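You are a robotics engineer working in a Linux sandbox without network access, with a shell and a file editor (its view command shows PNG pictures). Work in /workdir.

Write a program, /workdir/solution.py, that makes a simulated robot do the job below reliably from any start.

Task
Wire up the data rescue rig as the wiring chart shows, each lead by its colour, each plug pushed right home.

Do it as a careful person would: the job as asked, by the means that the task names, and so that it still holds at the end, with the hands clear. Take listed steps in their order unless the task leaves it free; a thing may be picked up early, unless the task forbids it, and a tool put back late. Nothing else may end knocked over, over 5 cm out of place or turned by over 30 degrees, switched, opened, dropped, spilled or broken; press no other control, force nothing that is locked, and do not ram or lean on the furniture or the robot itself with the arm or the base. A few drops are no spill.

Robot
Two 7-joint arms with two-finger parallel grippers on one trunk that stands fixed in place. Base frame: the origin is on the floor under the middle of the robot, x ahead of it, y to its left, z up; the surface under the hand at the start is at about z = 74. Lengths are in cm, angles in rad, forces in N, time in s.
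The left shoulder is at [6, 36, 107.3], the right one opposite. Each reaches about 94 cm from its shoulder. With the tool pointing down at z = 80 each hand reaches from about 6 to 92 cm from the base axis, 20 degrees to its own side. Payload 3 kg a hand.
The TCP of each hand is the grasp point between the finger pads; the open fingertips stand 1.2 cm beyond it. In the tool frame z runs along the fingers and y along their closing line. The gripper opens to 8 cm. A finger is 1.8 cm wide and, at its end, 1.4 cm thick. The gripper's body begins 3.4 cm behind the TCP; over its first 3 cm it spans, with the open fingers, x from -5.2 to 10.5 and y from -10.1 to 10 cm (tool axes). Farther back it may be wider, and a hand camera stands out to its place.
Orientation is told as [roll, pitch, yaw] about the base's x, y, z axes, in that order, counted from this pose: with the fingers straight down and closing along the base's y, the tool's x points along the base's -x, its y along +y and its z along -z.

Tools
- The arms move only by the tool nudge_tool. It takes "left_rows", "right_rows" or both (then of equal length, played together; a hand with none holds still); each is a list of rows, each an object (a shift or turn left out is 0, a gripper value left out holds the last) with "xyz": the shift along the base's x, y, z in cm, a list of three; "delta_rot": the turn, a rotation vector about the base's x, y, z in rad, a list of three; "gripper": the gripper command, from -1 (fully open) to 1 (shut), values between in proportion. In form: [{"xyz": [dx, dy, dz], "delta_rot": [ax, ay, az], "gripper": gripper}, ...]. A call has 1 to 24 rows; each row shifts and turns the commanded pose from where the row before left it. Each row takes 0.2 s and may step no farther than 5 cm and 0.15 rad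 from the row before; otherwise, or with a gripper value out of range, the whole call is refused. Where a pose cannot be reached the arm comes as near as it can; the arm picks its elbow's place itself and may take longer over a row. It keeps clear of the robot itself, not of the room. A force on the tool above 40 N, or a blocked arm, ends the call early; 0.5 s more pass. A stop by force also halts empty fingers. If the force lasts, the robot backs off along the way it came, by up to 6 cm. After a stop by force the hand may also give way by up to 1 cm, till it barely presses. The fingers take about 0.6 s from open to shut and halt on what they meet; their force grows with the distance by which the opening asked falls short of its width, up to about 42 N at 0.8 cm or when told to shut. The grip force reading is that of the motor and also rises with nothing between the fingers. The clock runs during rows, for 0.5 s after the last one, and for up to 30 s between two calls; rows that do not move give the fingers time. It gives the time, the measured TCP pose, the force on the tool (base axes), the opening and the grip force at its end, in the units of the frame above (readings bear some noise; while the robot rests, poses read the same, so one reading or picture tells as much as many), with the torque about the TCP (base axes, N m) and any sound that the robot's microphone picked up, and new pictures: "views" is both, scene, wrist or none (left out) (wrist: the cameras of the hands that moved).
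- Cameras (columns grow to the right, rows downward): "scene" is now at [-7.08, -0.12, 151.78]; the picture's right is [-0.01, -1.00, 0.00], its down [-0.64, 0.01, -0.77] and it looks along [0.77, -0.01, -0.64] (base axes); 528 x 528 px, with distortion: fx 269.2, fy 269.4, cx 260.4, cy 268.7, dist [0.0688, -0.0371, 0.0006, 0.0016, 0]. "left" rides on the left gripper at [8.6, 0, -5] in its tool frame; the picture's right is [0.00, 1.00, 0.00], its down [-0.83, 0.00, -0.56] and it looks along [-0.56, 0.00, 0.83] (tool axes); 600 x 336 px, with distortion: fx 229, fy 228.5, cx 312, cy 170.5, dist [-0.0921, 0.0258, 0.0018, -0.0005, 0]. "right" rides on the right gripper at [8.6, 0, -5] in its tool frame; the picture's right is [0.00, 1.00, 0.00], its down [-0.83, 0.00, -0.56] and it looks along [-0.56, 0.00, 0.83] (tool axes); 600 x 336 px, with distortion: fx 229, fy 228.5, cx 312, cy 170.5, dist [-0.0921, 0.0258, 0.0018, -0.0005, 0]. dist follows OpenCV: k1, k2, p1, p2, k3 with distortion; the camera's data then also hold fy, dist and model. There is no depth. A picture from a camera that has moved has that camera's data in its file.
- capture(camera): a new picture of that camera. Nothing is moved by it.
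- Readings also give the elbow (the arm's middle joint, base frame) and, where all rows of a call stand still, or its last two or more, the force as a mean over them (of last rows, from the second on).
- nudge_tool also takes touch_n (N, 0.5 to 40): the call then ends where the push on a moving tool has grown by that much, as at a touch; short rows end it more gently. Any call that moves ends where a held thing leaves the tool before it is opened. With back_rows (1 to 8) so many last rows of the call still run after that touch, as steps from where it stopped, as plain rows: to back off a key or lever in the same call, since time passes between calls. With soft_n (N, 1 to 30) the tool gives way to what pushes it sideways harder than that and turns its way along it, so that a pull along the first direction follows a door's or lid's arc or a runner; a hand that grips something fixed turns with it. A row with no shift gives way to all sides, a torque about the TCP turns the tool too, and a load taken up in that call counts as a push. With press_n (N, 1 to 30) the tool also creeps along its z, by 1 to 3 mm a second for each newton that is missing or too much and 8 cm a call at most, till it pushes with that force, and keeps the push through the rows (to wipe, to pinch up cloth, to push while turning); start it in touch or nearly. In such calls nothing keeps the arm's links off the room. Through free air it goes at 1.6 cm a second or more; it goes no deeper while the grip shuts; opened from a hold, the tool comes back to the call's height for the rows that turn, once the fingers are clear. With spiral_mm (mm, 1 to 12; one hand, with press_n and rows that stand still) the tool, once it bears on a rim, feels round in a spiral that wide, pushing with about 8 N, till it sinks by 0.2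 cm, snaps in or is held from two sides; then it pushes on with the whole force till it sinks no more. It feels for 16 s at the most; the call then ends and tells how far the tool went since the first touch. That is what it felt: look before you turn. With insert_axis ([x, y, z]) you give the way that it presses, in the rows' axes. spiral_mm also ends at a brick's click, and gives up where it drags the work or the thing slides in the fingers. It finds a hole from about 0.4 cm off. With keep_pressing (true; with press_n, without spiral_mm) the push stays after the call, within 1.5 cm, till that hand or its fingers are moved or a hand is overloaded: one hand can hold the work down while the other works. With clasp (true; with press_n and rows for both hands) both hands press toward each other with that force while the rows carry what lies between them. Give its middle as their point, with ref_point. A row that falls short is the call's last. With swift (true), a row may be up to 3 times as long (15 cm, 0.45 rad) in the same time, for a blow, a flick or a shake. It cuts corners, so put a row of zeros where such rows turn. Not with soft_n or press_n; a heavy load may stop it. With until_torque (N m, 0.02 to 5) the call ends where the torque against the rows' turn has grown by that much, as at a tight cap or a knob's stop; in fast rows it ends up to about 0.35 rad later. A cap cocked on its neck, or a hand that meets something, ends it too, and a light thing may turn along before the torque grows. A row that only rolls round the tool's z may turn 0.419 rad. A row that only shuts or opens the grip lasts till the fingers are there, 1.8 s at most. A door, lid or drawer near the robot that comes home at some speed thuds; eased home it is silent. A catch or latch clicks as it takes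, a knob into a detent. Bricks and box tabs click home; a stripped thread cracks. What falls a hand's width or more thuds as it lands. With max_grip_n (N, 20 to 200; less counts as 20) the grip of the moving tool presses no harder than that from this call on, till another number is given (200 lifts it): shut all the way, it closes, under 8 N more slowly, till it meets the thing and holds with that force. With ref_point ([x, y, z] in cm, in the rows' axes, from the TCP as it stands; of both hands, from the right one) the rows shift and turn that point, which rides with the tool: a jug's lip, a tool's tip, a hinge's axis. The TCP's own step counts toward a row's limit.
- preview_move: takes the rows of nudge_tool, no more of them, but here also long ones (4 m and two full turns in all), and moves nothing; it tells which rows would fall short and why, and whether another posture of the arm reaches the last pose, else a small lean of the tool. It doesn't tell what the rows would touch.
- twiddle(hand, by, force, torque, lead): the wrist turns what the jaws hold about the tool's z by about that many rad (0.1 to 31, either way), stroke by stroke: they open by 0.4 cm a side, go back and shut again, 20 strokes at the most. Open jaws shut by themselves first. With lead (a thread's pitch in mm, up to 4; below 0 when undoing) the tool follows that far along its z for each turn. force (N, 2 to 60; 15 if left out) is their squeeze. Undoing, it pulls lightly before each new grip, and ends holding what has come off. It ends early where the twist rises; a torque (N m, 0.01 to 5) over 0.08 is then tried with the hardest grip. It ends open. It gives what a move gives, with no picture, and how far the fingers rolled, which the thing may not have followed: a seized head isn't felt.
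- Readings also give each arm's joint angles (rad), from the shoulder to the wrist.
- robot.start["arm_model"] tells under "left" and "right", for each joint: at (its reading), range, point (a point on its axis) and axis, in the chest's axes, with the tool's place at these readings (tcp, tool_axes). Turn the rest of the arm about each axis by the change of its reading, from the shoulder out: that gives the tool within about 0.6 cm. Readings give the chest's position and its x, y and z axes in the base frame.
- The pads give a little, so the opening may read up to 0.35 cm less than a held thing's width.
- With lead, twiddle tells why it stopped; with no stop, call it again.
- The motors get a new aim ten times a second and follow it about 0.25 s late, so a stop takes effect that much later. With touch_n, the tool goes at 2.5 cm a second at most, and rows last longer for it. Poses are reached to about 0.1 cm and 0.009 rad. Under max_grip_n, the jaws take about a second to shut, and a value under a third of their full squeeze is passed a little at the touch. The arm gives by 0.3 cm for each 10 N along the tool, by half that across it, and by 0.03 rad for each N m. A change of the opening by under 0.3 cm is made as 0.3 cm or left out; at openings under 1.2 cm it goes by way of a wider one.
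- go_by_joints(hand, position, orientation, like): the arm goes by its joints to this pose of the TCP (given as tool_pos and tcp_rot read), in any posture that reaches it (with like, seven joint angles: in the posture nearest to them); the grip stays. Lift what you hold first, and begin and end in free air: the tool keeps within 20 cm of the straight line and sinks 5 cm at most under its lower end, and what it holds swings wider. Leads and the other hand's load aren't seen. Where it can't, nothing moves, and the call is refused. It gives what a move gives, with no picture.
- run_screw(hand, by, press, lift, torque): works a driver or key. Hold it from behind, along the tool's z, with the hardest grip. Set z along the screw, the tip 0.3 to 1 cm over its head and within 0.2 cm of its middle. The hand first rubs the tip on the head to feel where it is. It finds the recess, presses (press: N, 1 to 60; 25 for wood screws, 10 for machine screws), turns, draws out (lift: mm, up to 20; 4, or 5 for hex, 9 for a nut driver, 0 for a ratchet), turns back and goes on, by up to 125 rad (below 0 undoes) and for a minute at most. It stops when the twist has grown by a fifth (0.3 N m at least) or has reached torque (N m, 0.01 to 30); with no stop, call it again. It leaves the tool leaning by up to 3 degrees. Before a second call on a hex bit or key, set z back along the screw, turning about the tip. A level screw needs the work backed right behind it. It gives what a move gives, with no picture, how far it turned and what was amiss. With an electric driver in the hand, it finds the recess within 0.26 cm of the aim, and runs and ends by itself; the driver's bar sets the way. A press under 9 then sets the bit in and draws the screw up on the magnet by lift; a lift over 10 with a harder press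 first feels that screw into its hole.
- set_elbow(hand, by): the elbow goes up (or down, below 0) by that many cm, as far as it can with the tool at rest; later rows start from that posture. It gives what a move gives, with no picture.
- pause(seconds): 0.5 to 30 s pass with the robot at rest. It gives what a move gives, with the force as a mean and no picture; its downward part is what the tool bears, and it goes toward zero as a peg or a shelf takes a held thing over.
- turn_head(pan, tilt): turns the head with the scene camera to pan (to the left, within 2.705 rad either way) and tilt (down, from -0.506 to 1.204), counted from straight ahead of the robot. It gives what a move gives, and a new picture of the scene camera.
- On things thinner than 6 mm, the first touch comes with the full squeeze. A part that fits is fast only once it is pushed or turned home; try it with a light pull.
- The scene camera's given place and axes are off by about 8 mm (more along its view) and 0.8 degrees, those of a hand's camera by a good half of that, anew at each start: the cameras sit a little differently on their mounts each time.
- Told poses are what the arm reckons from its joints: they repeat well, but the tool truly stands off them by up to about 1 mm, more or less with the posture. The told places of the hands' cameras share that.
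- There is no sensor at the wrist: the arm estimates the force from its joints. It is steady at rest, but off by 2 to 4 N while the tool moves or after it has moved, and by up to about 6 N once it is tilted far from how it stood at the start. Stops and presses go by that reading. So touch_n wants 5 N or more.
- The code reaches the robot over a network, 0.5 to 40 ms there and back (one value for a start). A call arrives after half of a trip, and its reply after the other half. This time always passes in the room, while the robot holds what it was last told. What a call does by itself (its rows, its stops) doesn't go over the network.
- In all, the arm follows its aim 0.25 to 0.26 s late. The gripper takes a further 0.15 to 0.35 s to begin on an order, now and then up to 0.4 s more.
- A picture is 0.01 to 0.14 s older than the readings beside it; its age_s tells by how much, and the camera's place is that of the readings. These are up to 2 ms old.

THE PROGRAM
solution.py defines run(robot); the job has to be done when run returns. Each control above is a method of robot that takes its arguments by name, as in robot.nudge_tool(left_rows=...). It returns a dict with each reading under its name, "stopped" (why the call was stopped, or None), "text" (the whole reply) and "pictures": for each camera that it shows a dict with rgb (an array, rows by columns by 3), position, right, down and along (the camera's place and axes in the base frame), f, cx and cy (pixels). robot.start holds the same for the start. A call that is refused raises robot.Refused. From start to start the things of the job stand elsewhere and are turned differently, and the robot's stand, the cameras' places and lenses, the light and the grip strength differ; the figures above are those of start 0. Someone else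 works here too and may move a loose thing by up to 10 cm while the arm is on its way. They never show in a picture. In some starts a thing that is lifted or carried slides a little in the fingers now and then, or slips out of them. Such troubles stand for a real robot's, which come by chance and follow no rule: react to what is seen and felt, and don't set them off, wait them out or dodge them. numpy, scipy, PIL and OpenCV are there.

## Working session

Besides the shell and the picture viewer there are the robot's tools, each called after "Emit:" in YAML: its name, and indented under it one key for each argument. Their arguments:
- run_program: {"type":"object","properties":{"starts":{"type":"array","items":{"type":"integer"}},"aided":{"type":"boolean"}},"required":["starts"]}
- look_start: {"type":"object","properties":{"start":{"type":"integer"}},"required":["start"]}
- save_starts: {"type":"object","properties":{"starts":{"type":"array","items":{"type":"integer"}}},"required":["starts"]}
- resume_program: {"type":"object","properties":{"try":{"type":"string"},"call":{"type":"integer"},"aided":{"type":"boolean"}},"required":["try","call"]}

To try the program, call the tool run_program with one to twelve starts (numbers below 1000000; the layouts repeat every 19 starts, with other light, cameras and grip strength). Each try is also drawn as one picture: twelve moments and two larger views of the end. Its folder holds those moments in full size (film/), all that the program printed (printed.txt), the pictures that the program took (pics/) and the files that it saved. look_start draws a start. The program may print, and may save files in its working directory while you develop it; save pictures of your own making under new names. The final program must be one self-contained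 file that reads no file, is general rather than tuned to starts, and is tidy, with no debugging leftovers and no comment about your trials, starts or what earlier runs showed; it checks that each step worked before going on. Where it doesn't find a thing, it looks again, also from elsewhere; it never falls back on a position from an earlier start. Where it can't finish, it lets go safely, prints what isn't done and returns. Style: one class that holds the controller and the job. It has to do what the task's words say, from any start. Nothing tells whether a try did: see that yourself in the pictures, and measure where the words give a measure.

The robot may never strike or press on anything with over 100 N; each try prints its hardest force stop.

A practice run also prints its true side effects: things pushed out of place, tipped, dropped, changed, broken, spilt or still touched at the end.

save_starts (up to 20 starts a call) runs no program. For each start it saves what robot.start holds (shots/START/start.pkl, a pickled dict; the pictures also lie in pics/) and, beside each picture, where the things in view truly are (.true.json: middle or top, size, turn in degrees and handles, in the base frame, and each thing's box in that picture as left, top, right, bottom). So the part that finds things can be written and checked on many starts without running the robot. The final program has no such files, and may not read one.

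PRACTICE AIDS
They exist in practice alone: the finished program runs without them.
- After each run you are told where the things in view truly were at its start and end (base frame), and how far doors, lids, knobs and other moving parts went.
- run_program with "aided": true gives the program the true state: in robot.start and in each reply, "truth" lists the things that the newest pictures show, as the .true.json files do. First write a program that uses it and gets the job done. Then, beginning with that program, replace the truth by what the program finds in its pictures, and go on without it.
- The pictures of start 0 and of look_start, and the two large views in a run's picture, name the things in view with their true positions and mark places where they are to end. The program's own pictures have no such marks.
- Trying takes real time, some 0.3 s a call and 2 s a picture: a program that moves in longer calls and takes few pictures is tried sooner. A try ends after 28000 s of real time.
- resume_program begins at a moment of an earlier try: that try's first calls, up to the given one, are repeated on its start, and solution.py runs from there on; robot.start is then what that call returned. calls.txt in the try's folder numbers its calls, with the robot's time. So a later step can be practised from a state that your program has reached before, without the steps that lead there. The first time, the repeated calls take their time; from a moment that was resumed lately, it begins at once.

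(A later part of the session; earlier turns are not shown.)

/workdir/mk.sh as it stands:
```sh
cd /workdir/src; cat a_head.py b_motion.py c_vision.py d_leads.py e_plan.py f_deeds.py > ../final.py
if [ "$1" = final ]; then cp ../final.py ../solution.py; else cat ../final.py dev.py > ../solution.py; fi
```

```bash
cd /workdir && cat src/c_vision.py src/dev.py
```

```text
    # ---------------------------------------------------------------- cameras

    def look(self, hand):
        picture = self.robot.capture(camera=hand)['pictures'][hand]
        return self.place(Record(hand=hand, picture=picture, rgb=picture['rgb'], shares=None), self.rig, self.mount[hand])

    def place(self, view, rig, mount):
        """Sets the view's camera in the rig's frame, corrected for how it sits on its mount."""
        origin, axes = self.placement(rig)
        told = np.array([view.picture[name] for name in ('right', 'down', 'along')], float)
        view.origin = (view.picture['position'] + mount[:3] @ told - origin) @ axes
        view.axes = Rotation.from_rotvec(mount[3:]).as_matrix().T @ told @ axes
        return view

    @staticmethod
    def project(view, points):
        """Pixels of points; those far outside the field of view land far outside the picture."""
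        local = (np.asarray(points, float) - view.origin) @ view.axes.T
        depth = np.maximum(local[..., 2], 0.01)
        x, y = np.clip(local[..., 0] / depth, -3, 3), np.clip(local[..., 1] / depth, -3, 3)
        lens = view.picture
        k1, k2, p1, p2, k3 = lens['dist']
        r2 = x * x + y * y
        scale = 1 + r2 * (k1 + r2 * (k2 + r2 * k3))
        return np.stack([(x * scale + 2 * p1 * x * y + p2 * (r2 + 2 * x * x)) * lens['f'] + lens['cx'],
                         (y * scale + 2 * p2 * x * y + p1 * (r2 + 2 * y * y)) * lens['fy'] + lens['cy']], -1)

    @staticmethod
    def inside(view, pixels, border=0):
        size = np.array(view.rgb.shape[1::-1]) - 1
        return np.all((pixels >= border) & (pixels <= size - border), -1)

    def sample(self, view, image, points, method=cv2.INTER_LINEAR):
        pixels = self.project(view, points).astype(np.float32)
        return cv2.remap(image, pixels[..., 0], pixels[..., 1], method)

    @staticmethod
    def chroma(rgb):
        red, green, blue = np.moveaxis(np.log(cv2.GaussianBlur(rgb.astype(np.float32), (0, 0), 0.6) + 12), -1, 0)
        return np.stack([(red - blue) / 2 ** 0.5, (2 * green - red - blue) / 6 ** 0.5], -1)

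    def shares(self, view):
        """For each lead, how much of its colour each pixel shows."""
        if view.shares is None:
            chroma = self.chroma(view.rgb) - self.mat[view.hand]
            view.shares = {}
            for colour, (a, b) in CHROMA.items():
                size = np.hypot(a, b)
                along = np.maximum(chroma @ [a, b] / size, 0)
                across = chroma @ [-b, a] / size / (0.06 + 0.18 * along)
                view.shares[colour] = (along / size * np.exp(-np.minimum(across ** 4, 50))).astype(np.float32)
        return view.shares

    # ---------------------------------------------------------------- the rig

    def find_rig(self, views):
        """Rough place of the rig: where the devices' colours match the pictures best."""
        points, colours = [], []
        for low, high, top, rgb in DEVICES:
            for y in np.arange(low + 0.6, high, 1.5):
                points += [(0, y, 0.7), (0, y, top / 2), (0, y, top - 0.7), (0.8, y, top), (7.5, y, top),
                           (-0.8, y, 0), (-2, y, 0)]
                colours += [np.multiply(rgb, 0.8)] * 3 + [np.multiply(rgb, 1.1)] * 2 + [MAT_RGB] * 2
        x, y, z = np.transpose(points)
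        expected = np.log(np.array(colours) + 10)
        views = [self.place(view, np.zeros(3), np.zeros(6)) for view in views]
        images = [np.log(cv2.GaussianBlur(view.rgb, (0, 0), 1.5).astype(np.float32) + 10) for view in views]

        def best_of(*ranges):
            rigs = np.stack(np.meshgrid(*ranges), -1).reshape(-1, 3)
            cos, sin = np.cos(rigs[:, 2:]), np.sin(rigs[:, 2:])
            world = np.stack([rigs[:, :1] + cos * x - sin * y, rigs[:, 1:2] + sin * x + cos * y, z + 0 * cos], -1)
            score = 0
            for view, image in zip(views, images):
                seen = self.inside(view, self.project(view, world))[..., None]
                error = self.sample(view, image, world) - expected
                error -= (error * seen).sum(1, keepdims=True) / (seen.sum(1, keepdims=True) + 1e-9)
                light = error.mean(2, keepdims=True)
                match = np.exp(-light ** 2 / 0.12 - ((error - light) ** 2).sum(2, keepdims=True) / 0.03)
                score = score + (seen * (match - 0.2)).sum((1, 2))
            return rigs[score.argmax()]

        rig = best_of(np.arange(54, 80, 1.5), np.arange(-24, 24, 2.0), np.radians(np.arange(-12, 13, 3)))
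        for step in (0.5, 0.2):
            rig = best_of(*[value + np.arange(-4, 5) * step * unit for value, unit in zip(rig, (1, 1, 0.02))])
        return rig

    def find_socket(self, view, name, radius):
        """The middle of a socket on its face, found as a hole with a rim; None if it is not seen well."""
        y, kind = SOCKETS[name]
        guess = np.array([0.0, y, SOCKET_Z])
        if not self.inside(view, self.project(view, guess), 15):
            return None
        cell, (wide, high), reach = 0.02, KINDS[kind].hole, int(radius / 0.02)
        columns, lines = int((wide / 2 + 0.35) / cell), int((high / 2 + 0.35) / cell)
        u, v = np.meshgrid(np.arange(-columns, columns + 1) * cell, np.arange(-lines, lines + 1) * cell)
        distance = np.hypot(u, v) - wide / 2 if kind == 'barrel' else np.maximum(abs(u) - wide / 2, abs(v) - high / 2)
        blur = 0.8 * (guess - view.origin) @ view.axes[2] / view.picture['f'] / cell
        shapes = [cv2.GaussianBlur(np.clip(0.5 - (distance - rim) / cell, 0, 1), (0, 0), blur) for rim in (0, 0.08)]
        basis = np.linalg.qr(np.stack([a.ravel() for a in [np.ones_like(u), u, v] + shapes], 1))[0]
        across, up = np.meshgrid(np.arange(-columns - reach, columns + reach + 1) * cell,
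                                 np.arange(-lines - reach, lines + reach + 1) * cell)
        face = guess + np.stack([0 * up, across, up], -1)
        patch = self.sample(view, view.rgb.mean(2).astype(np.float32), face, cv2.INTER_CUBIC)
        patch -= patch.mean()
        parts = [cv2.matchTemplate(patch, b.reshape(u.shape).astype(np.float32), cv2.TM_CCORR) ** 2 for b in basis.T]
        energy = cv2.matchTemplate(patch ** 2, np.ones(u.shape, np.float32), cv2.TM_CCORR) - sum(parts[:3])
        score = (parts[3] + parts[4]) / (np.maximum(energy, 0) + 0.5 * u.size)
        line, column = np.unravel_index(score.argmax(), score.shape)
        if score.max() < 0.7 or not (0 < line < 2 * reach and 0 < column < 2 * reach):
            return None
        return guess + np.array([0, column - reach, line - reach]) * cell

    def fit_rig(self, views):
        """Fits the rig's place and both camera mounts to the sockets seen; True if they agree."""
        values = np.r_[self.rig, np.zeros(12)]
        mounts = {'left': slice(3, 9), 'right': slice(9, 15)}

        def errors(values, sightings):
            for view in views:
                self.place(view, values[:3], values[mounts[view.hand]])
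            misses = [self.project(view, (0, SOCKETS[name][0], SOCKET_Z)) - pixel for view, name, pixel in sightings]
            return np.concatenate(misses + [values[3:] / np.tile([1, 1, 1, 0.02, 0.02, 0.02], 2)])

        for radius in (1.5, 0.5, 0.3):
            errors(values, [])
            found = [(view, name, self.find_socket(view, name, radius)) for view in views for name in SOCKETS]
            sightings = [(view, name, self.project(view, point)) for view, name, point in found if point is not None]
            if len(sightings) < 12:
                return False
            fit = least_squares(errors, values, args=(sightings,), loss='cauchy', f_scale=radius * 2.5, x_scale='jac')
            values = fit.x
        good = np.linalg.norm(fit.fun[:-12].reshape(-1, 2), axis=1) < 1.5
        if any(sum(ok and view.hand == hand for ok, (view, _, _) in zip(good, sightings)) < 9 for hand in SIDE):
            return False
        self.rig, self.mount = values[:3], {hand: values[mounts[hand]] for hand in SIDE}
        return True

    def calibrate(self):
        """Finds the rig, then measures it and the cameras from several sides."""
        stations = [((-9, 27, 11, -20, 8, 0), (-9, -9, 10, 0, 14, 0)),
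                    ((-8, 24, 8, 0, 16, 0), (-9, -14, 9, 30, 10, 8)),
                    ((-9, 14, 9, 25, 10, -8), (-8, -24, 8, 0, 16, 0)),
                    ((-9, 6, 10, -15, 14, 0), (-9, -30, 11, -20, 8, -8))]
        self.move({hand: [self.aimed(hand, z=max(24.0 - self.aimed(hand)[2], 0.0))] for hand in SIDE}, opening=8.0)
        for attempt, (x, y, z) in enumerate([(50, 20, 28), (42, 28, 34), (56, 18, 26)]):
            self.move({hand: [self.to_rig(self.pose(x, y * side, BENCH_Z + z))] for hand, side in SIDE.items()}, settle=1)
            self.rig = self.find_rig([self.look(hand) for hand in SIDE])
            views = []
            for pair in stations:
                poses = [self.pose(*station) + [-attempt, 0, attempt, 0, 0, 0] for station in pair]
                self.move({hand: [pose] for hand, pose in zip(SIDE, poses)}, settle=2)
                views += [self.look(hand) for hand in SIDE]
            self.move({hand: [self.aimed(hand, z=7.0)] for hand in SIDE})
            if self.fit_rig(views):
                return True
        return False



# ---- development only
import time as _t, pickle as _p, traceback as _tb
_log=open('log.txt','w')
def L(*a): print(*a,file=_log,flush=True)
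np.set_printoptions(precision=2,suppress=True,linewidth=200)
def D(p): return np.r_[p[:3],np.degrees(p[3:])].round(2)
class Dev(RigWirer):
    n=0; cyc=0
    def look(s,hand):
        r=s.robot.capture(camera=hand); pic=r['pictures'][hand]; s.truth=r.get('truth',[]); s.seen=getattr(s,'seen',[])[-3:]+[s.truth]
        v=s.place(Record(hand=hand,picture=pic,rgb=pic['rgb'],shares=None,n=s.n),s.rig,s.mount[hand]); s.n+=1
        return v
    def fit_plug(s,view,colour,guess,spread):
        r=super().fit_plug(view,colour,guess,spread)
        if not any(view is v for v in s.views):
            L('   fit pic',view.n,colour,'guess',D(guess),'->',D(r[0]),round(r[1],2))
            for t in s.truth:
                if t['name']==colour+' plug':
                    q=s.to_rig(np.r_[t['centre'],0,np.radians(t['tilt']-90),np.radians(t['yaw']+90)])
                    if np.linalg.norm(q[:3]-guess[:3])<4: L('      true',D(q),t['foot_top_z'])
            s.fits.append((view.n,colour,guess,r[0],r[1],spread))
        return r
    def find_socket(s,view,name,radius):
        r=super().find_socket(view,name,radius)
        if s.views: L('   socket',name,None if r is None else r-(0,SOCKETS[name][0],SOCKET_Z))
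        return r
    def move(s,paths,**k):
        try: super().move(paths,**k)
        finally:
            for h in paths:
                if len(paths)==1 or s.where(h)[2]<15 and s.views: L('     %.1f'%s.state['time'],h,D(s.where(h)),'lag',(s.aimed(h)-s.where(h))[:3],'F',s.force(h).round(0),s.width(h),np.array(s.state[h+'_joint angles']).round(1),s.state.get('heard') or '',s.state['stopped'] or '')
    def grip(s,h,o,**k):
        super().grip(h,o,**k); L('     grip',h,s.width(h),s.state[h+'_grasp_force'],s.state.get('heard') or '',s.state['stopped'] or '')
    def flatten(s,h,k,p,g):
        L('   flatten',D(p)); s.story.append('F'); return super().flatten(h,k,p,g)
    def turn_over(s,p,*a):
        L('   turn over',s.thickness(p.hand)); s.story.append('T%.2f'%s.thickness(p.hand)); return super().turn_over(p,*a)
    def note_seated(s,c,k,snapped):
        if not snapped: L('   adopt',k); s.story.append(' adopt')
        return super().note_seated(c,k,snapped)
    def straighten(s,h): L('   straighten',h); super().straighten(h)
    def push(s,*a,**k):
        L('   start push',D(a[1])); r=super().push(*a,**k); L('   push',r); s.story.append('%.2f'%(r[1]-a[3]) if k else '.' if r[0] else 'x'); return r
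    def press_home(s,k): L('   again',k,s.seated[k].out,s.seated[k].loose); s.story.append(' A' if s.seated[k].loose else ' p'); return super().press_home(k)
    def choose(s):
        t=_t.process_time(); p=super().choose()
        L('CYCLE',s.cyc,'t',s.state['time'],'pic',s.views[0].n,'cpu %.1f'%(_t.process_time()-t),'seats',' '.join('%s%.2f'%(v.colour[0],v.out) for k,v in s.seated.items()))
        L('  plugs',[(q.colour[0],*D(q.pose)[[0,1,5,3]].round(1).tolist(),round(float(q.misfit),2)) for q in s.plugs])
        T={(t['name'][0],*np.round(t['centre'][:2]).tolist()):'%.1f/%d'%(t['foot_top_z'][1]-74,t['yaw']) for q in s.seen for t in q if t['name'].endswith(' plug') and t['name'][0] in 'bg' and t['centre'][2]<76.8}
        if T: print(s.cyc,T)
        if p:
            L('  PLAN',p.deed,p.plug.colour,D(p.plug.pose),'cost %.1f'%p.cost,{k:(D(v) if k in('pose','end') or k=='draw' and v is not None else D(v[-1]) if k=='path' else v) for k,v in vars(p).items() if k not in('plug','deed','cost','point')})
            s.story.append(' %d:%s-%s'%(s.cyc,'d' if getattr(p,'draw',None) is not None else 'B' if getattr(p,'width',0)>0.5 else p.deed[0],p.plug.colour[0]))
        s.cycles.append(dict(pic=s.views[0].n,labels=cv2.imencode('.png',s.labels)[1],plugs=s.plugs,plan=p,seated={k:Record(**vars(v)) for k,v in s.seated.items()},setbacks=list(s.setbacks),shifts=list(s.shifts))); s.cyc+=1
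        s.dump()
        return p
    def step(s):
        try: return super().step()
        except (RuntimeError,s.robot.Refused) as e: L('  TROUBLE',e); s.story.append('!'); raise
    def dump(s): _p.dump(dict(rig=s.rig,mount=s.mount,mat=s.mat,cycles=s.cycles,fits=s.fits),open('dev.pkl','wb'))
def run(robot):
    w=Dev(robot); w.fits=[]; w.cycles=[]; w.story=[]; w.truth=[]
    try: w.work()
    finally: w.dump(); print(''.join(w.story))
```

```bash
cd /workdir && cat src/d_leads.py
```

```text
    # ---------------------------------------------------------------- the leads

    def kind(self, colour):
        return KINDS[SOCKETS[WIRING[colour][0]][1]]

    def survey(self, shift=0.0):
        """Looks down on the whole mat and finds the cords and the loose plugs."""
        self.views = []
        stations = [(30.0, -10.0), (10.0, -30.0)]
        if abs(self.aimed('left')[1]) < abs(self.aimed('right')[1]):
            stations.reverse()
        for pair in stations:
            self.move({hand: [self.pose(-7.5 - abs(shift), y + shift, TRAVEL_Z, tilt=-25)] for hand, y in zip(SIDE, pair)},
                      opening=8.0, settle=1)
            self.views += [self.look(hand) for hand in SIDE]
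        self.chart_mat()

    def chart_mat(self):
        """Makes a map of the mat from the views: 0 where it is bare, else the number of the lead."""
        x, y = np.meshgrid(np.arange(*MAP_X, MAP_CELL), np.arange(*MAP_Y, MAP_CELL), indexing='ij')
        cells = np.stack([x, y, np.full_like(x, CORD / 2)], -1)
        nearest = np.argmin([abs(y[0] - view.origin[1]) for view in self.views], 0)
        self.labels = np.zeros(x.shape, np.uint8)
        for index, view in enumerate(self.views):
            band = cells[:, nearest == index]
            if view.hand not in self.mat:
                self.mat[view.hand] = np.median(self.sample(view, self.chroma(view.rgb), band[80:220]), (0, 1))
            shares = np.stack(list(self.shares(view).values()), -1)
            for low, high, top, _ in DEVICES:
                corners = [(a, b, c) for a in (-0.1, DEVICE_DEPTH + 0.3) for c in (0, top + 0.3)
                           for b in np.linspace(low - 0.3, high + 0.3, 4)]
                cv2.fillConvexPoly(shares, cv2.convexHull(self.project(view, corners).round().astype(np.int32)), 0)
            shares = self.sample(view, shares, band)
            self.labels[:, nearest == index] = np.where(shares.max(2) > 0.42, shares.argmax(2) + 1, 0)
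        self.labels[(x > 0) & (abs(y) < DEVICES[0][1])] = 0
        self.check_seats()
        for socket, seat in self.seated.items():
            seat.cord = self.trace(seat.colour, self.shadow((-BODY - RELIEF, SOCKETS[socket][0], SOCKET_Z)), np.pi)
            seat.arch = self.arch(seat.cord)
        self.plugs = [plug for colour in WIRING for plug in self.find_plugs(colour)]

    def views_near(self, y):
        return sorted(self.views, key=lambda view: abs(view.origin[1] - y))

    def view_over(self, y):
        return self.views_near(y)[0]

    def shadow(self, point):
        """Where a point that stands off the bench shows on the map."""
        eye = self.view_over(point[1]).origin
        return (eye + (point - eye) * (eye[2] - CORD / 2) / (eye[2] - point[2]))[:2]

    def arch(self, cord):
        """The true course of the raised part of a cord that was followed on the map from a socket."""
        points = []
        for point, length in zip(cord, np.arange(0, ARCH[0][-1], 0.5)):
            eye, z = self.view_over(point[1]).origin, np.interp(length, *ARCH)
            points.append([*(eye[:2] + (point - eye[:2]) * (eye[2] - z) / (eye[2] - CORD / 2)), z])
        return np.reshape(points, (-1, 3))

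    def number(self, colour):
        return list(CHROMA).index(colour) + 1

    def cells(self, points):
        cells = np.round((np.asarray(points) - [MAP_X[0], MAP_Y[0]]) / MAP_CELL).astype(int)
        cells = np.clip(cells, 0, np.array(self.labels.shape) - 1)
        return cells[..., 0], cells[..., 1]

    def labels_at(self, points):
        return self.labels[self.cells(points)]

    def patch(self, point, yaw, along, across, step=0.15):
        """Points that fill a rectangle laid out from a point, along a heading and across it."""
        a, b = np.meshgrid(*[np.linspace(low, high, int((high - low) / step) + 2) for low, high in (along, across)])
        return point + a.reshape(-1, 1) * self.heading(yaw) + b.reshape(-1, 1) * self.heading(yaw + np.pi / 2)

    def find_plugs(self, colour):
        """The loose plugs of a lead: thick ends on the map that a plug's outline fits."""
        kind, own = self.kind(colour), self.labels == self.number(colour)
        likeness = np.where(own, 1.0, 0.5 * (self.labels > 0)).astype(np.float32)
        likeness = cv2.copyMakeBorder(likeness, 50, 50, 50, 50, cv2.BORDER_CONSTANT)
        u, v = np.mgrid[-35:36, -35:36] * MAP_CELL
        yaws, kernels = np.radians(np.arange(-180, 180, 10)), []
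        for yaw in yaws:
            along, across = u * np.cos(yaw) + v * np.sin(yaw), abs(v * np.cos(yaw) - u * np.sin(yaw))
            gap = np.maximum(abs(along) - BODY / 2, across - kind.width / 2)
            tail = (abs(abs(along) - 2.3) < 0.6) & (across < 0.25)
            parts = [(gap < 0, 1.0), ((gap > 0.45) & (gap < 0.9) & (across > 0.6), -1.0),
                     (tail & (along < 0), 0.25), (tail & (along > 0), -0.25)]
            kernels.append(sum(weight * part / part.sum() for part, weight in parts).astype(np.float32))
        thickness, plugs = cv2.GaussianBlur(own.astype(np.float32), (0, 0), 4.5), []
        for socket in set(WIRING[colour]) & set(self.seated):
            line, column = self.cells(self.shadow((-BODY, SOCKETS[socket][0], SOCKET_Z)))
            cv2.circle(thickness, (int(column), int(line)), 26, 0, -1)
        for _ in range(5):
            line, column = np.unravel_index(thickness.argmax(), thickness.shape)
            if thickness[line, column] < 0.52:
                break
            scores = np.array([cv2.matchTemplate(likeness[line:line + 101, column:column + 101], kernel, cv2.TM_CCORR)
                               for kernel in kernels])
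            turn, down, right = np.unravel_index(scores.argmax(), scores.shape)
            line, column = line + down - 15, column + right - 15
            cv2.circle(thickness, (int(column), int(line)), 24, 0, -1)
            point = np.array([MAP_X[0] + line * MAP_CELL, MAP_Y[0] + column * MAP_CELL, CORD / 2])
            view = self.view_over(point[1])
            point += (view.origin - point) * (kind.height - CORD) / 2 / view.origin[2]
            if scores.max() > 0.7:
                pose, misfit = self.fit_lying(view, colour, np.r_[point, 0, 0, yaws[turn]])
                plugs.append(Record(colour=colour, pose=pose, misfit=misfit, score=scores.max(), cord=None))
        found = []
        for plug in sorted(plugs, key=lambda plug: -plug.score):
            if plug.misfit < 0.3 and all(np.linalg.norm((plug.pose - other.pose)[:2]) > 1.1 for other in found):
                found.append(plug)
        for plug in found:
            reverse = Record(colour=colour, pose=plug.pose + [0, 0, 0, 0, 0, np.pi], cord=None)
            if len(self.cord_of(plug)) < 8 and len(self.cord_of(reverse)) > 24:
                plug.pose, plug.cord = reverse.pose, reverse.cord
        return found[:len(set(WIRING[colour]) - set(self.seated))]

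    def fit_plug(self, view, colour, guess, spread):
        """Fits a plug's outline to its colour in a view. spread tells how far each part of the pose
        may be off. Gives the pose and the share of the outline that does not fit."""
        kind, shares, spread = self.kind(colour), self.shares(view), np.array(spread, float)
        signs = np.stack(np.meshgrid(*[(-0.5, 0.5)] * 3), -1).reshape(-1, 3)
        body = signs * (np.array([BODY, kind.width, kind.height]) - 2 * ROUNDING)
        relief = signs * (RELIEF + 0.4 - 2 * ROUNDING, 0.7 - 2 * ROUNDING, 0.6 - 2 * ROUNDING) - ((BODY + RELIEF) / 2 - 0.2, 0, 0)
        cord = signs * (1.3, 0.8, 0.8) - (BODY / 2 + RELIEF + 0.7, 0, 0)
        scale = view.picture['f'] / max((guess[:3] - view.origin) @ view.axes[2], 1.0)
        others = np.max([share for name, share in shares.items() if name != colour], 0)
        others = cv2.dilate(others, np.ones((3, 3), np.uint8))
        full = np.clip(cv2.dilate(shares[colour], np.ones((5, 5), np.uint8)), 0.45, 0.85)
        free = spread > 0

        def distance(corners, pose, pixels):
            outline = self.project(view, pose[:3] + corners @ self.axes(pose).T)
            outline = outline[cv2.convexHull(outline.astype(np.float32), returnPoints=False)[:, 0]]
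            normals = (np.roll(outline, -1, 0) - outline) @ [[0, -1], [1, 0]]
            normals /= np.linalg.norm(normals, axis=1, keepdims=True) + 1e-9
            return (pixels @ normals.T - (outline * normals).sum(1)).max(1) / scale - ROUNDING

        def errors(values, pixels, seen, soft):
            pose = guess.copy()
            pose[free] += values * spread[free]
            gap = np.minimum(distance(body, pose, pixels), distance(relief, pose, pixels))
            return np.r_[0.5 - 0.5 * np.tanh(gap / soft) - seen, 0.3 * values]

        stride, half = max(int(scale / 14), 1), int(4.2 * scale)
        box = np.stack(np.meshgrid(*[np.arange(-half, half + 1, stride)] * 2), -1).reshape(-1, 2)
        box += self.project(view, guess[:3]).round().astype(int)
        box = box[self.inside(view, box)]
        pose, values = guess.copy(), np.zeros(free.sum())
        for margin, soft in ((0.9, 0.2), (0.4, 0.03 + 0.8 / scale)):
            gap = distance(body, pose, box)
            keep = (gap < margin) & (others[box[:, 1], box[:, 0]] < 0.4)
            keep &= (gap < 0) | (distance(cord, pose, box) > 0)
            pixels, core = box[keep], gap[keep] < 0
            if core.sum() < 20:
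                return pose, 1.0
            share = shares[colour][pixels[:, 1], pixels[:, 0]]
            light = view.rgb[pixels[:, 1], pixels[:, 0]].max(1)
            share = share * np.minimum(light / (0.45 * np.median(light[core]) + 1), 1) ** 2
            seen = np.clip(2 * share / full[pixels[:, 1], pixels[:, 0]] - 0.5, 0, 1)
            fit = least_squares(errors, values, args=(pixels, seen, soft), max_nfev=25)
            values = fit.x
            pose[free] = guess[free] + values * spread[free]
        return pose, np.abs(fit.fun[:len(seen)]).sum() / core.sum()

    def fit_lying(self, view, colour, guess):
        """Fits a plug that lies on the mat: flat, or else twisted up on its edge by its cord."""
        kind, spread = self.kind(colour), (1, 1, 0, 0, 0, 0.5)
        flat = self.fit_plug(view, colour, guess, spread)
        if flat[1] < 0.2 or kind.width == kind.height:
            return flat
        on_edge = self.fit_plug(view, colour, np.r_[guess[:2], kind.width / 2, np.pi / 2, guess[4:]], spread)
        return on_edge if on_edge[1] < 0.7 * flat[1] else flat

    def fit_pitch(self, view, colour, flat):
        """A plug's pose from a view that took it for flat: its cord may prop it up on its tip,
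        which shows in the views of the survey."""
        kind, options = self.kind(colour), []
        others = self.views_near(flat[1])[:2]
        for pitch in np.radians([0, 16, 22, 28, 35, 43]):
            z = max(kind.height / 2 * np.cos(pitch), 0.25 * np.cos(pitch) + (BODY / 2 + kind.tip) * np.sin(pitch))
            middle = view.origin + (flat[:3] - view.origin) * (view.origin[2] - z) / (view.origin[2] - flat[2])
            pose = np.r_[middle, 0, pitch, flat[5]]
            misfit = sum(self.fit_plug(other, colour, pose, (0.3, 0.3, 0, 0, 0, 0))[1] for other in others)
            options.append((misfit + 0.08 * (pitch > 0), pose))
        return min(options, key=lambda option: option[0])[1]

    def trace(self, colour, start, yaw=None):
        """The cord from a point on it to its far end, as points 0.5 cm apart: the longest smooth
        way along its colour that sets out with about this heading and does not double back."""
        own = self.labels == self.number(colour)
        away = cv2.distanceTransform((~own).astype(np.uint8), cv2.DIST_L2, 3) * MAP_CELL
        gain = np.minimum(cv2.GaussianBlur(own.astype(np.float32), (0, 0), 2.0) / 0.6, 1.0) - np.minimum(away, 0.8)
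        gain = np.where(own | (self.labels == 0), gain, np.maximum(gain, 0.0))
        gain[0], gain[-1], gain[:, 0], gain[:, -1] = -0.1, -0.8, -0.8, -0.8
        gain[self.cells(self.patch((0, 0), 0, (0, 1.5), (-DEVICES[0][1], DEVICES[0][1]), 0.09))] = -0.1
        yaws = np.radians(np.arange(0, 360, 10.0))
        if yaw is not None:
            yaws = yaw + np.radians(np.arange(-30, 31, 10.0))
            gain[self.cells(self.patch(start, yaw, (-4.0, 0.0), (-1.0, 1.0), 0.05))] = -0.2
        turns = np.radians([-125, -70, -34, -18, -7, 0, 7, 18, 34, 70, 125])
        bending = np.minimum(5.0 * turns ** 2, 2.0 * abs(turns) ** 0.5)
        paths, scores, best = np.tile(start, (len(yaws), 1, 1)), np.zeros(len(yaws)), (3.0, np.zeros((0, 2)))
        for _ in range(int(2 * LEAD_LENGTH[colour])):
            parents, yaws = np.repeat(np.arange(len(yaws)), len(turns)), (yaws[:, None] + turns).ravel()
            points = paths[parents, -1] + 0.5 * self.heading(yaws).T
            ends = points.reshape(len(paths), len(turns), 1, 2)
            gaps = [(paths[:, None, :-1, k] - ends[..., k]) ** 2 for k in (0, 1)]
            again = (gaps[0] + gaps[1] < 0.5).any(2).ravel()
            gains = gain[self.cells(points)]
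            scores = (scores[:, None] - bending).ravel() + np.where(again, np.minimum(gains, -0.2), gains)
            order = np.argsort(-scores)
            states = np.round(np.c_[points, self.wrapped(yaws)][order] / 0.35) @ [1e6, 1e3, 1]
            keep = order[np.sort(np.unique(states, return_index=True)[1])[:200]]
            paths = np.concatenate([paths[parents[keep]], points[keep, None]], 1)
            yaws, scores = yaws[keep], scores[keep]
            if scores[0] > best[0]:
                best = scores[0], paths[0]
            elif scores[0] < best[0] - 8.0:
                break
        return best[1]

    def cord_of(self, plug):
        if plug.cord is None:
            rear = plug.pose[:2] - (BODY / 2 + RELIEF) * self.heading(plug.pose[5])
            plug.cord = self.trace(plug.colour, rear, plug.pose[5] + np.pi)
        return plug.cord

    def covers(self, plug):
        """Where a plug's cord lies under another lead, as pairs of y and that lead's colour: there the
        other one shows on it, or on both sides of a gap in it."""
        cord, own, found = self.cord_of(plug), self.number(plug.colour), set()
        for start, end in zip(cord, cord[1:]):
            yaw = np.arctan2(*(end - start)[::-1])
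            for point in np.linspace(start, end, 7):
                over = {self.labels_at(point)}
                if own not in over and own not in self.labels_at(self.patch(point, yaw, (-0.12, 0.12), (-0.15, 0.15), 0.1)):
                    left, right = (set(self.labels_at(self.patch(point, yaw, (-0.9, 0.9), span)))
                                   for span in ((0.3, 0.7), (-0.7, -0.3)))
                    over |= left & right
                found |= {(round(point[1]), list(CHROMA)[label - 1]) for label in over - {0, own}}
        return sorted(found)

    def hidden_plug(self, colour):
        """A stand-in for a plug that is not seen: the far end of its cord, if that can be followed."""
        known = [self.cord_of(plug) for plug in self.plugs if plug.colour == colour]
        known += [seat.cord for seat in self.seated.values() if seat.colour == colour]
        cells = np.argwhere(self.labels == self.number(colour)) * MAP_CELL + [MAP_X[0], MAP_Y[0]]
        if not known and len(cells):
            half = self.trace(colour, cells[len(cells) // 2])
            known = [self.trace(colour, half[-1])] if len(half) else []
        cord = known[0][::-1] if known else ()
        if len(cord) < 24:
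            return None
        way = cord[0] - cord[6]
        pose = np.r_[cord[2], 0.6, 0, 0, np.arctan2(way[1], way[0])]
        return Record(colour=colour, pose=pose, misfit=1.0, cord=cord[6:])

    def home_pose(self, socket):
        return self.pose(-BODY / 2, SOCKETS[socket][0], SOCKET_Z)

    def fit_seated(self, view, colour, socket):
        """How far a plug in a socket is off its home pose, and the misfit of its outline."""
        pose, misfit = self.fit_plug(view, colour, self.home_pose(socket), (0.5, 0.1, 0, 0, 0, 0.03))
        return pose - self.home_pose(socket), misfit

    def note_seated(self, colour, socket, snapped):
        self.seated[socket] = Record(colour=colour, snapped=snapped, first=None, pushes=0, pressed=False, loose=False)
        self.shifts = [entry for entry in self.shifts if entry[0] != colour]

    def check_seats(self):
        """Notes plugs that were left in their sockets, and for each plug that is in whether it is
        home still, has crept out or is gone."""
        for colour, sockets in WIRING.items():
            for socket in set(sockets) - set(self.seated):
                fits = (self.fit_seated(view, colour, socket) for view in self.views_near(SOCKETS[socket][0])[:2])
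                if all(misfit < 0.35 and error[0] > -0.9 for error, misfit in fits):
                    self.note_seated(colour, socket, snapped=False)
        for socket, seat in list(self.seated.items()):
            error, misfit = self.fit_seated(self.view_over(SOCKETS[socket][0]), seat.colour, socket)
            seat.out, seat.aside = -error[0], error[1]
            if misfit > 0.5 or seat.out > 1.2:
                del self.seated[socket]
                continue
            if seat.first is None:
                seat.first = seat.out
            seat.loose = seat.out > min(0.27, seat.first + 0.15) or abs(error[5]) > 0.1 or not seat.snapped
```

```bash
cd /workdir && bash mk.sh && python -c "import ast;ast.parse(open('solution.py').read())" && cp -r src src_050
```

```text
(no output)
```

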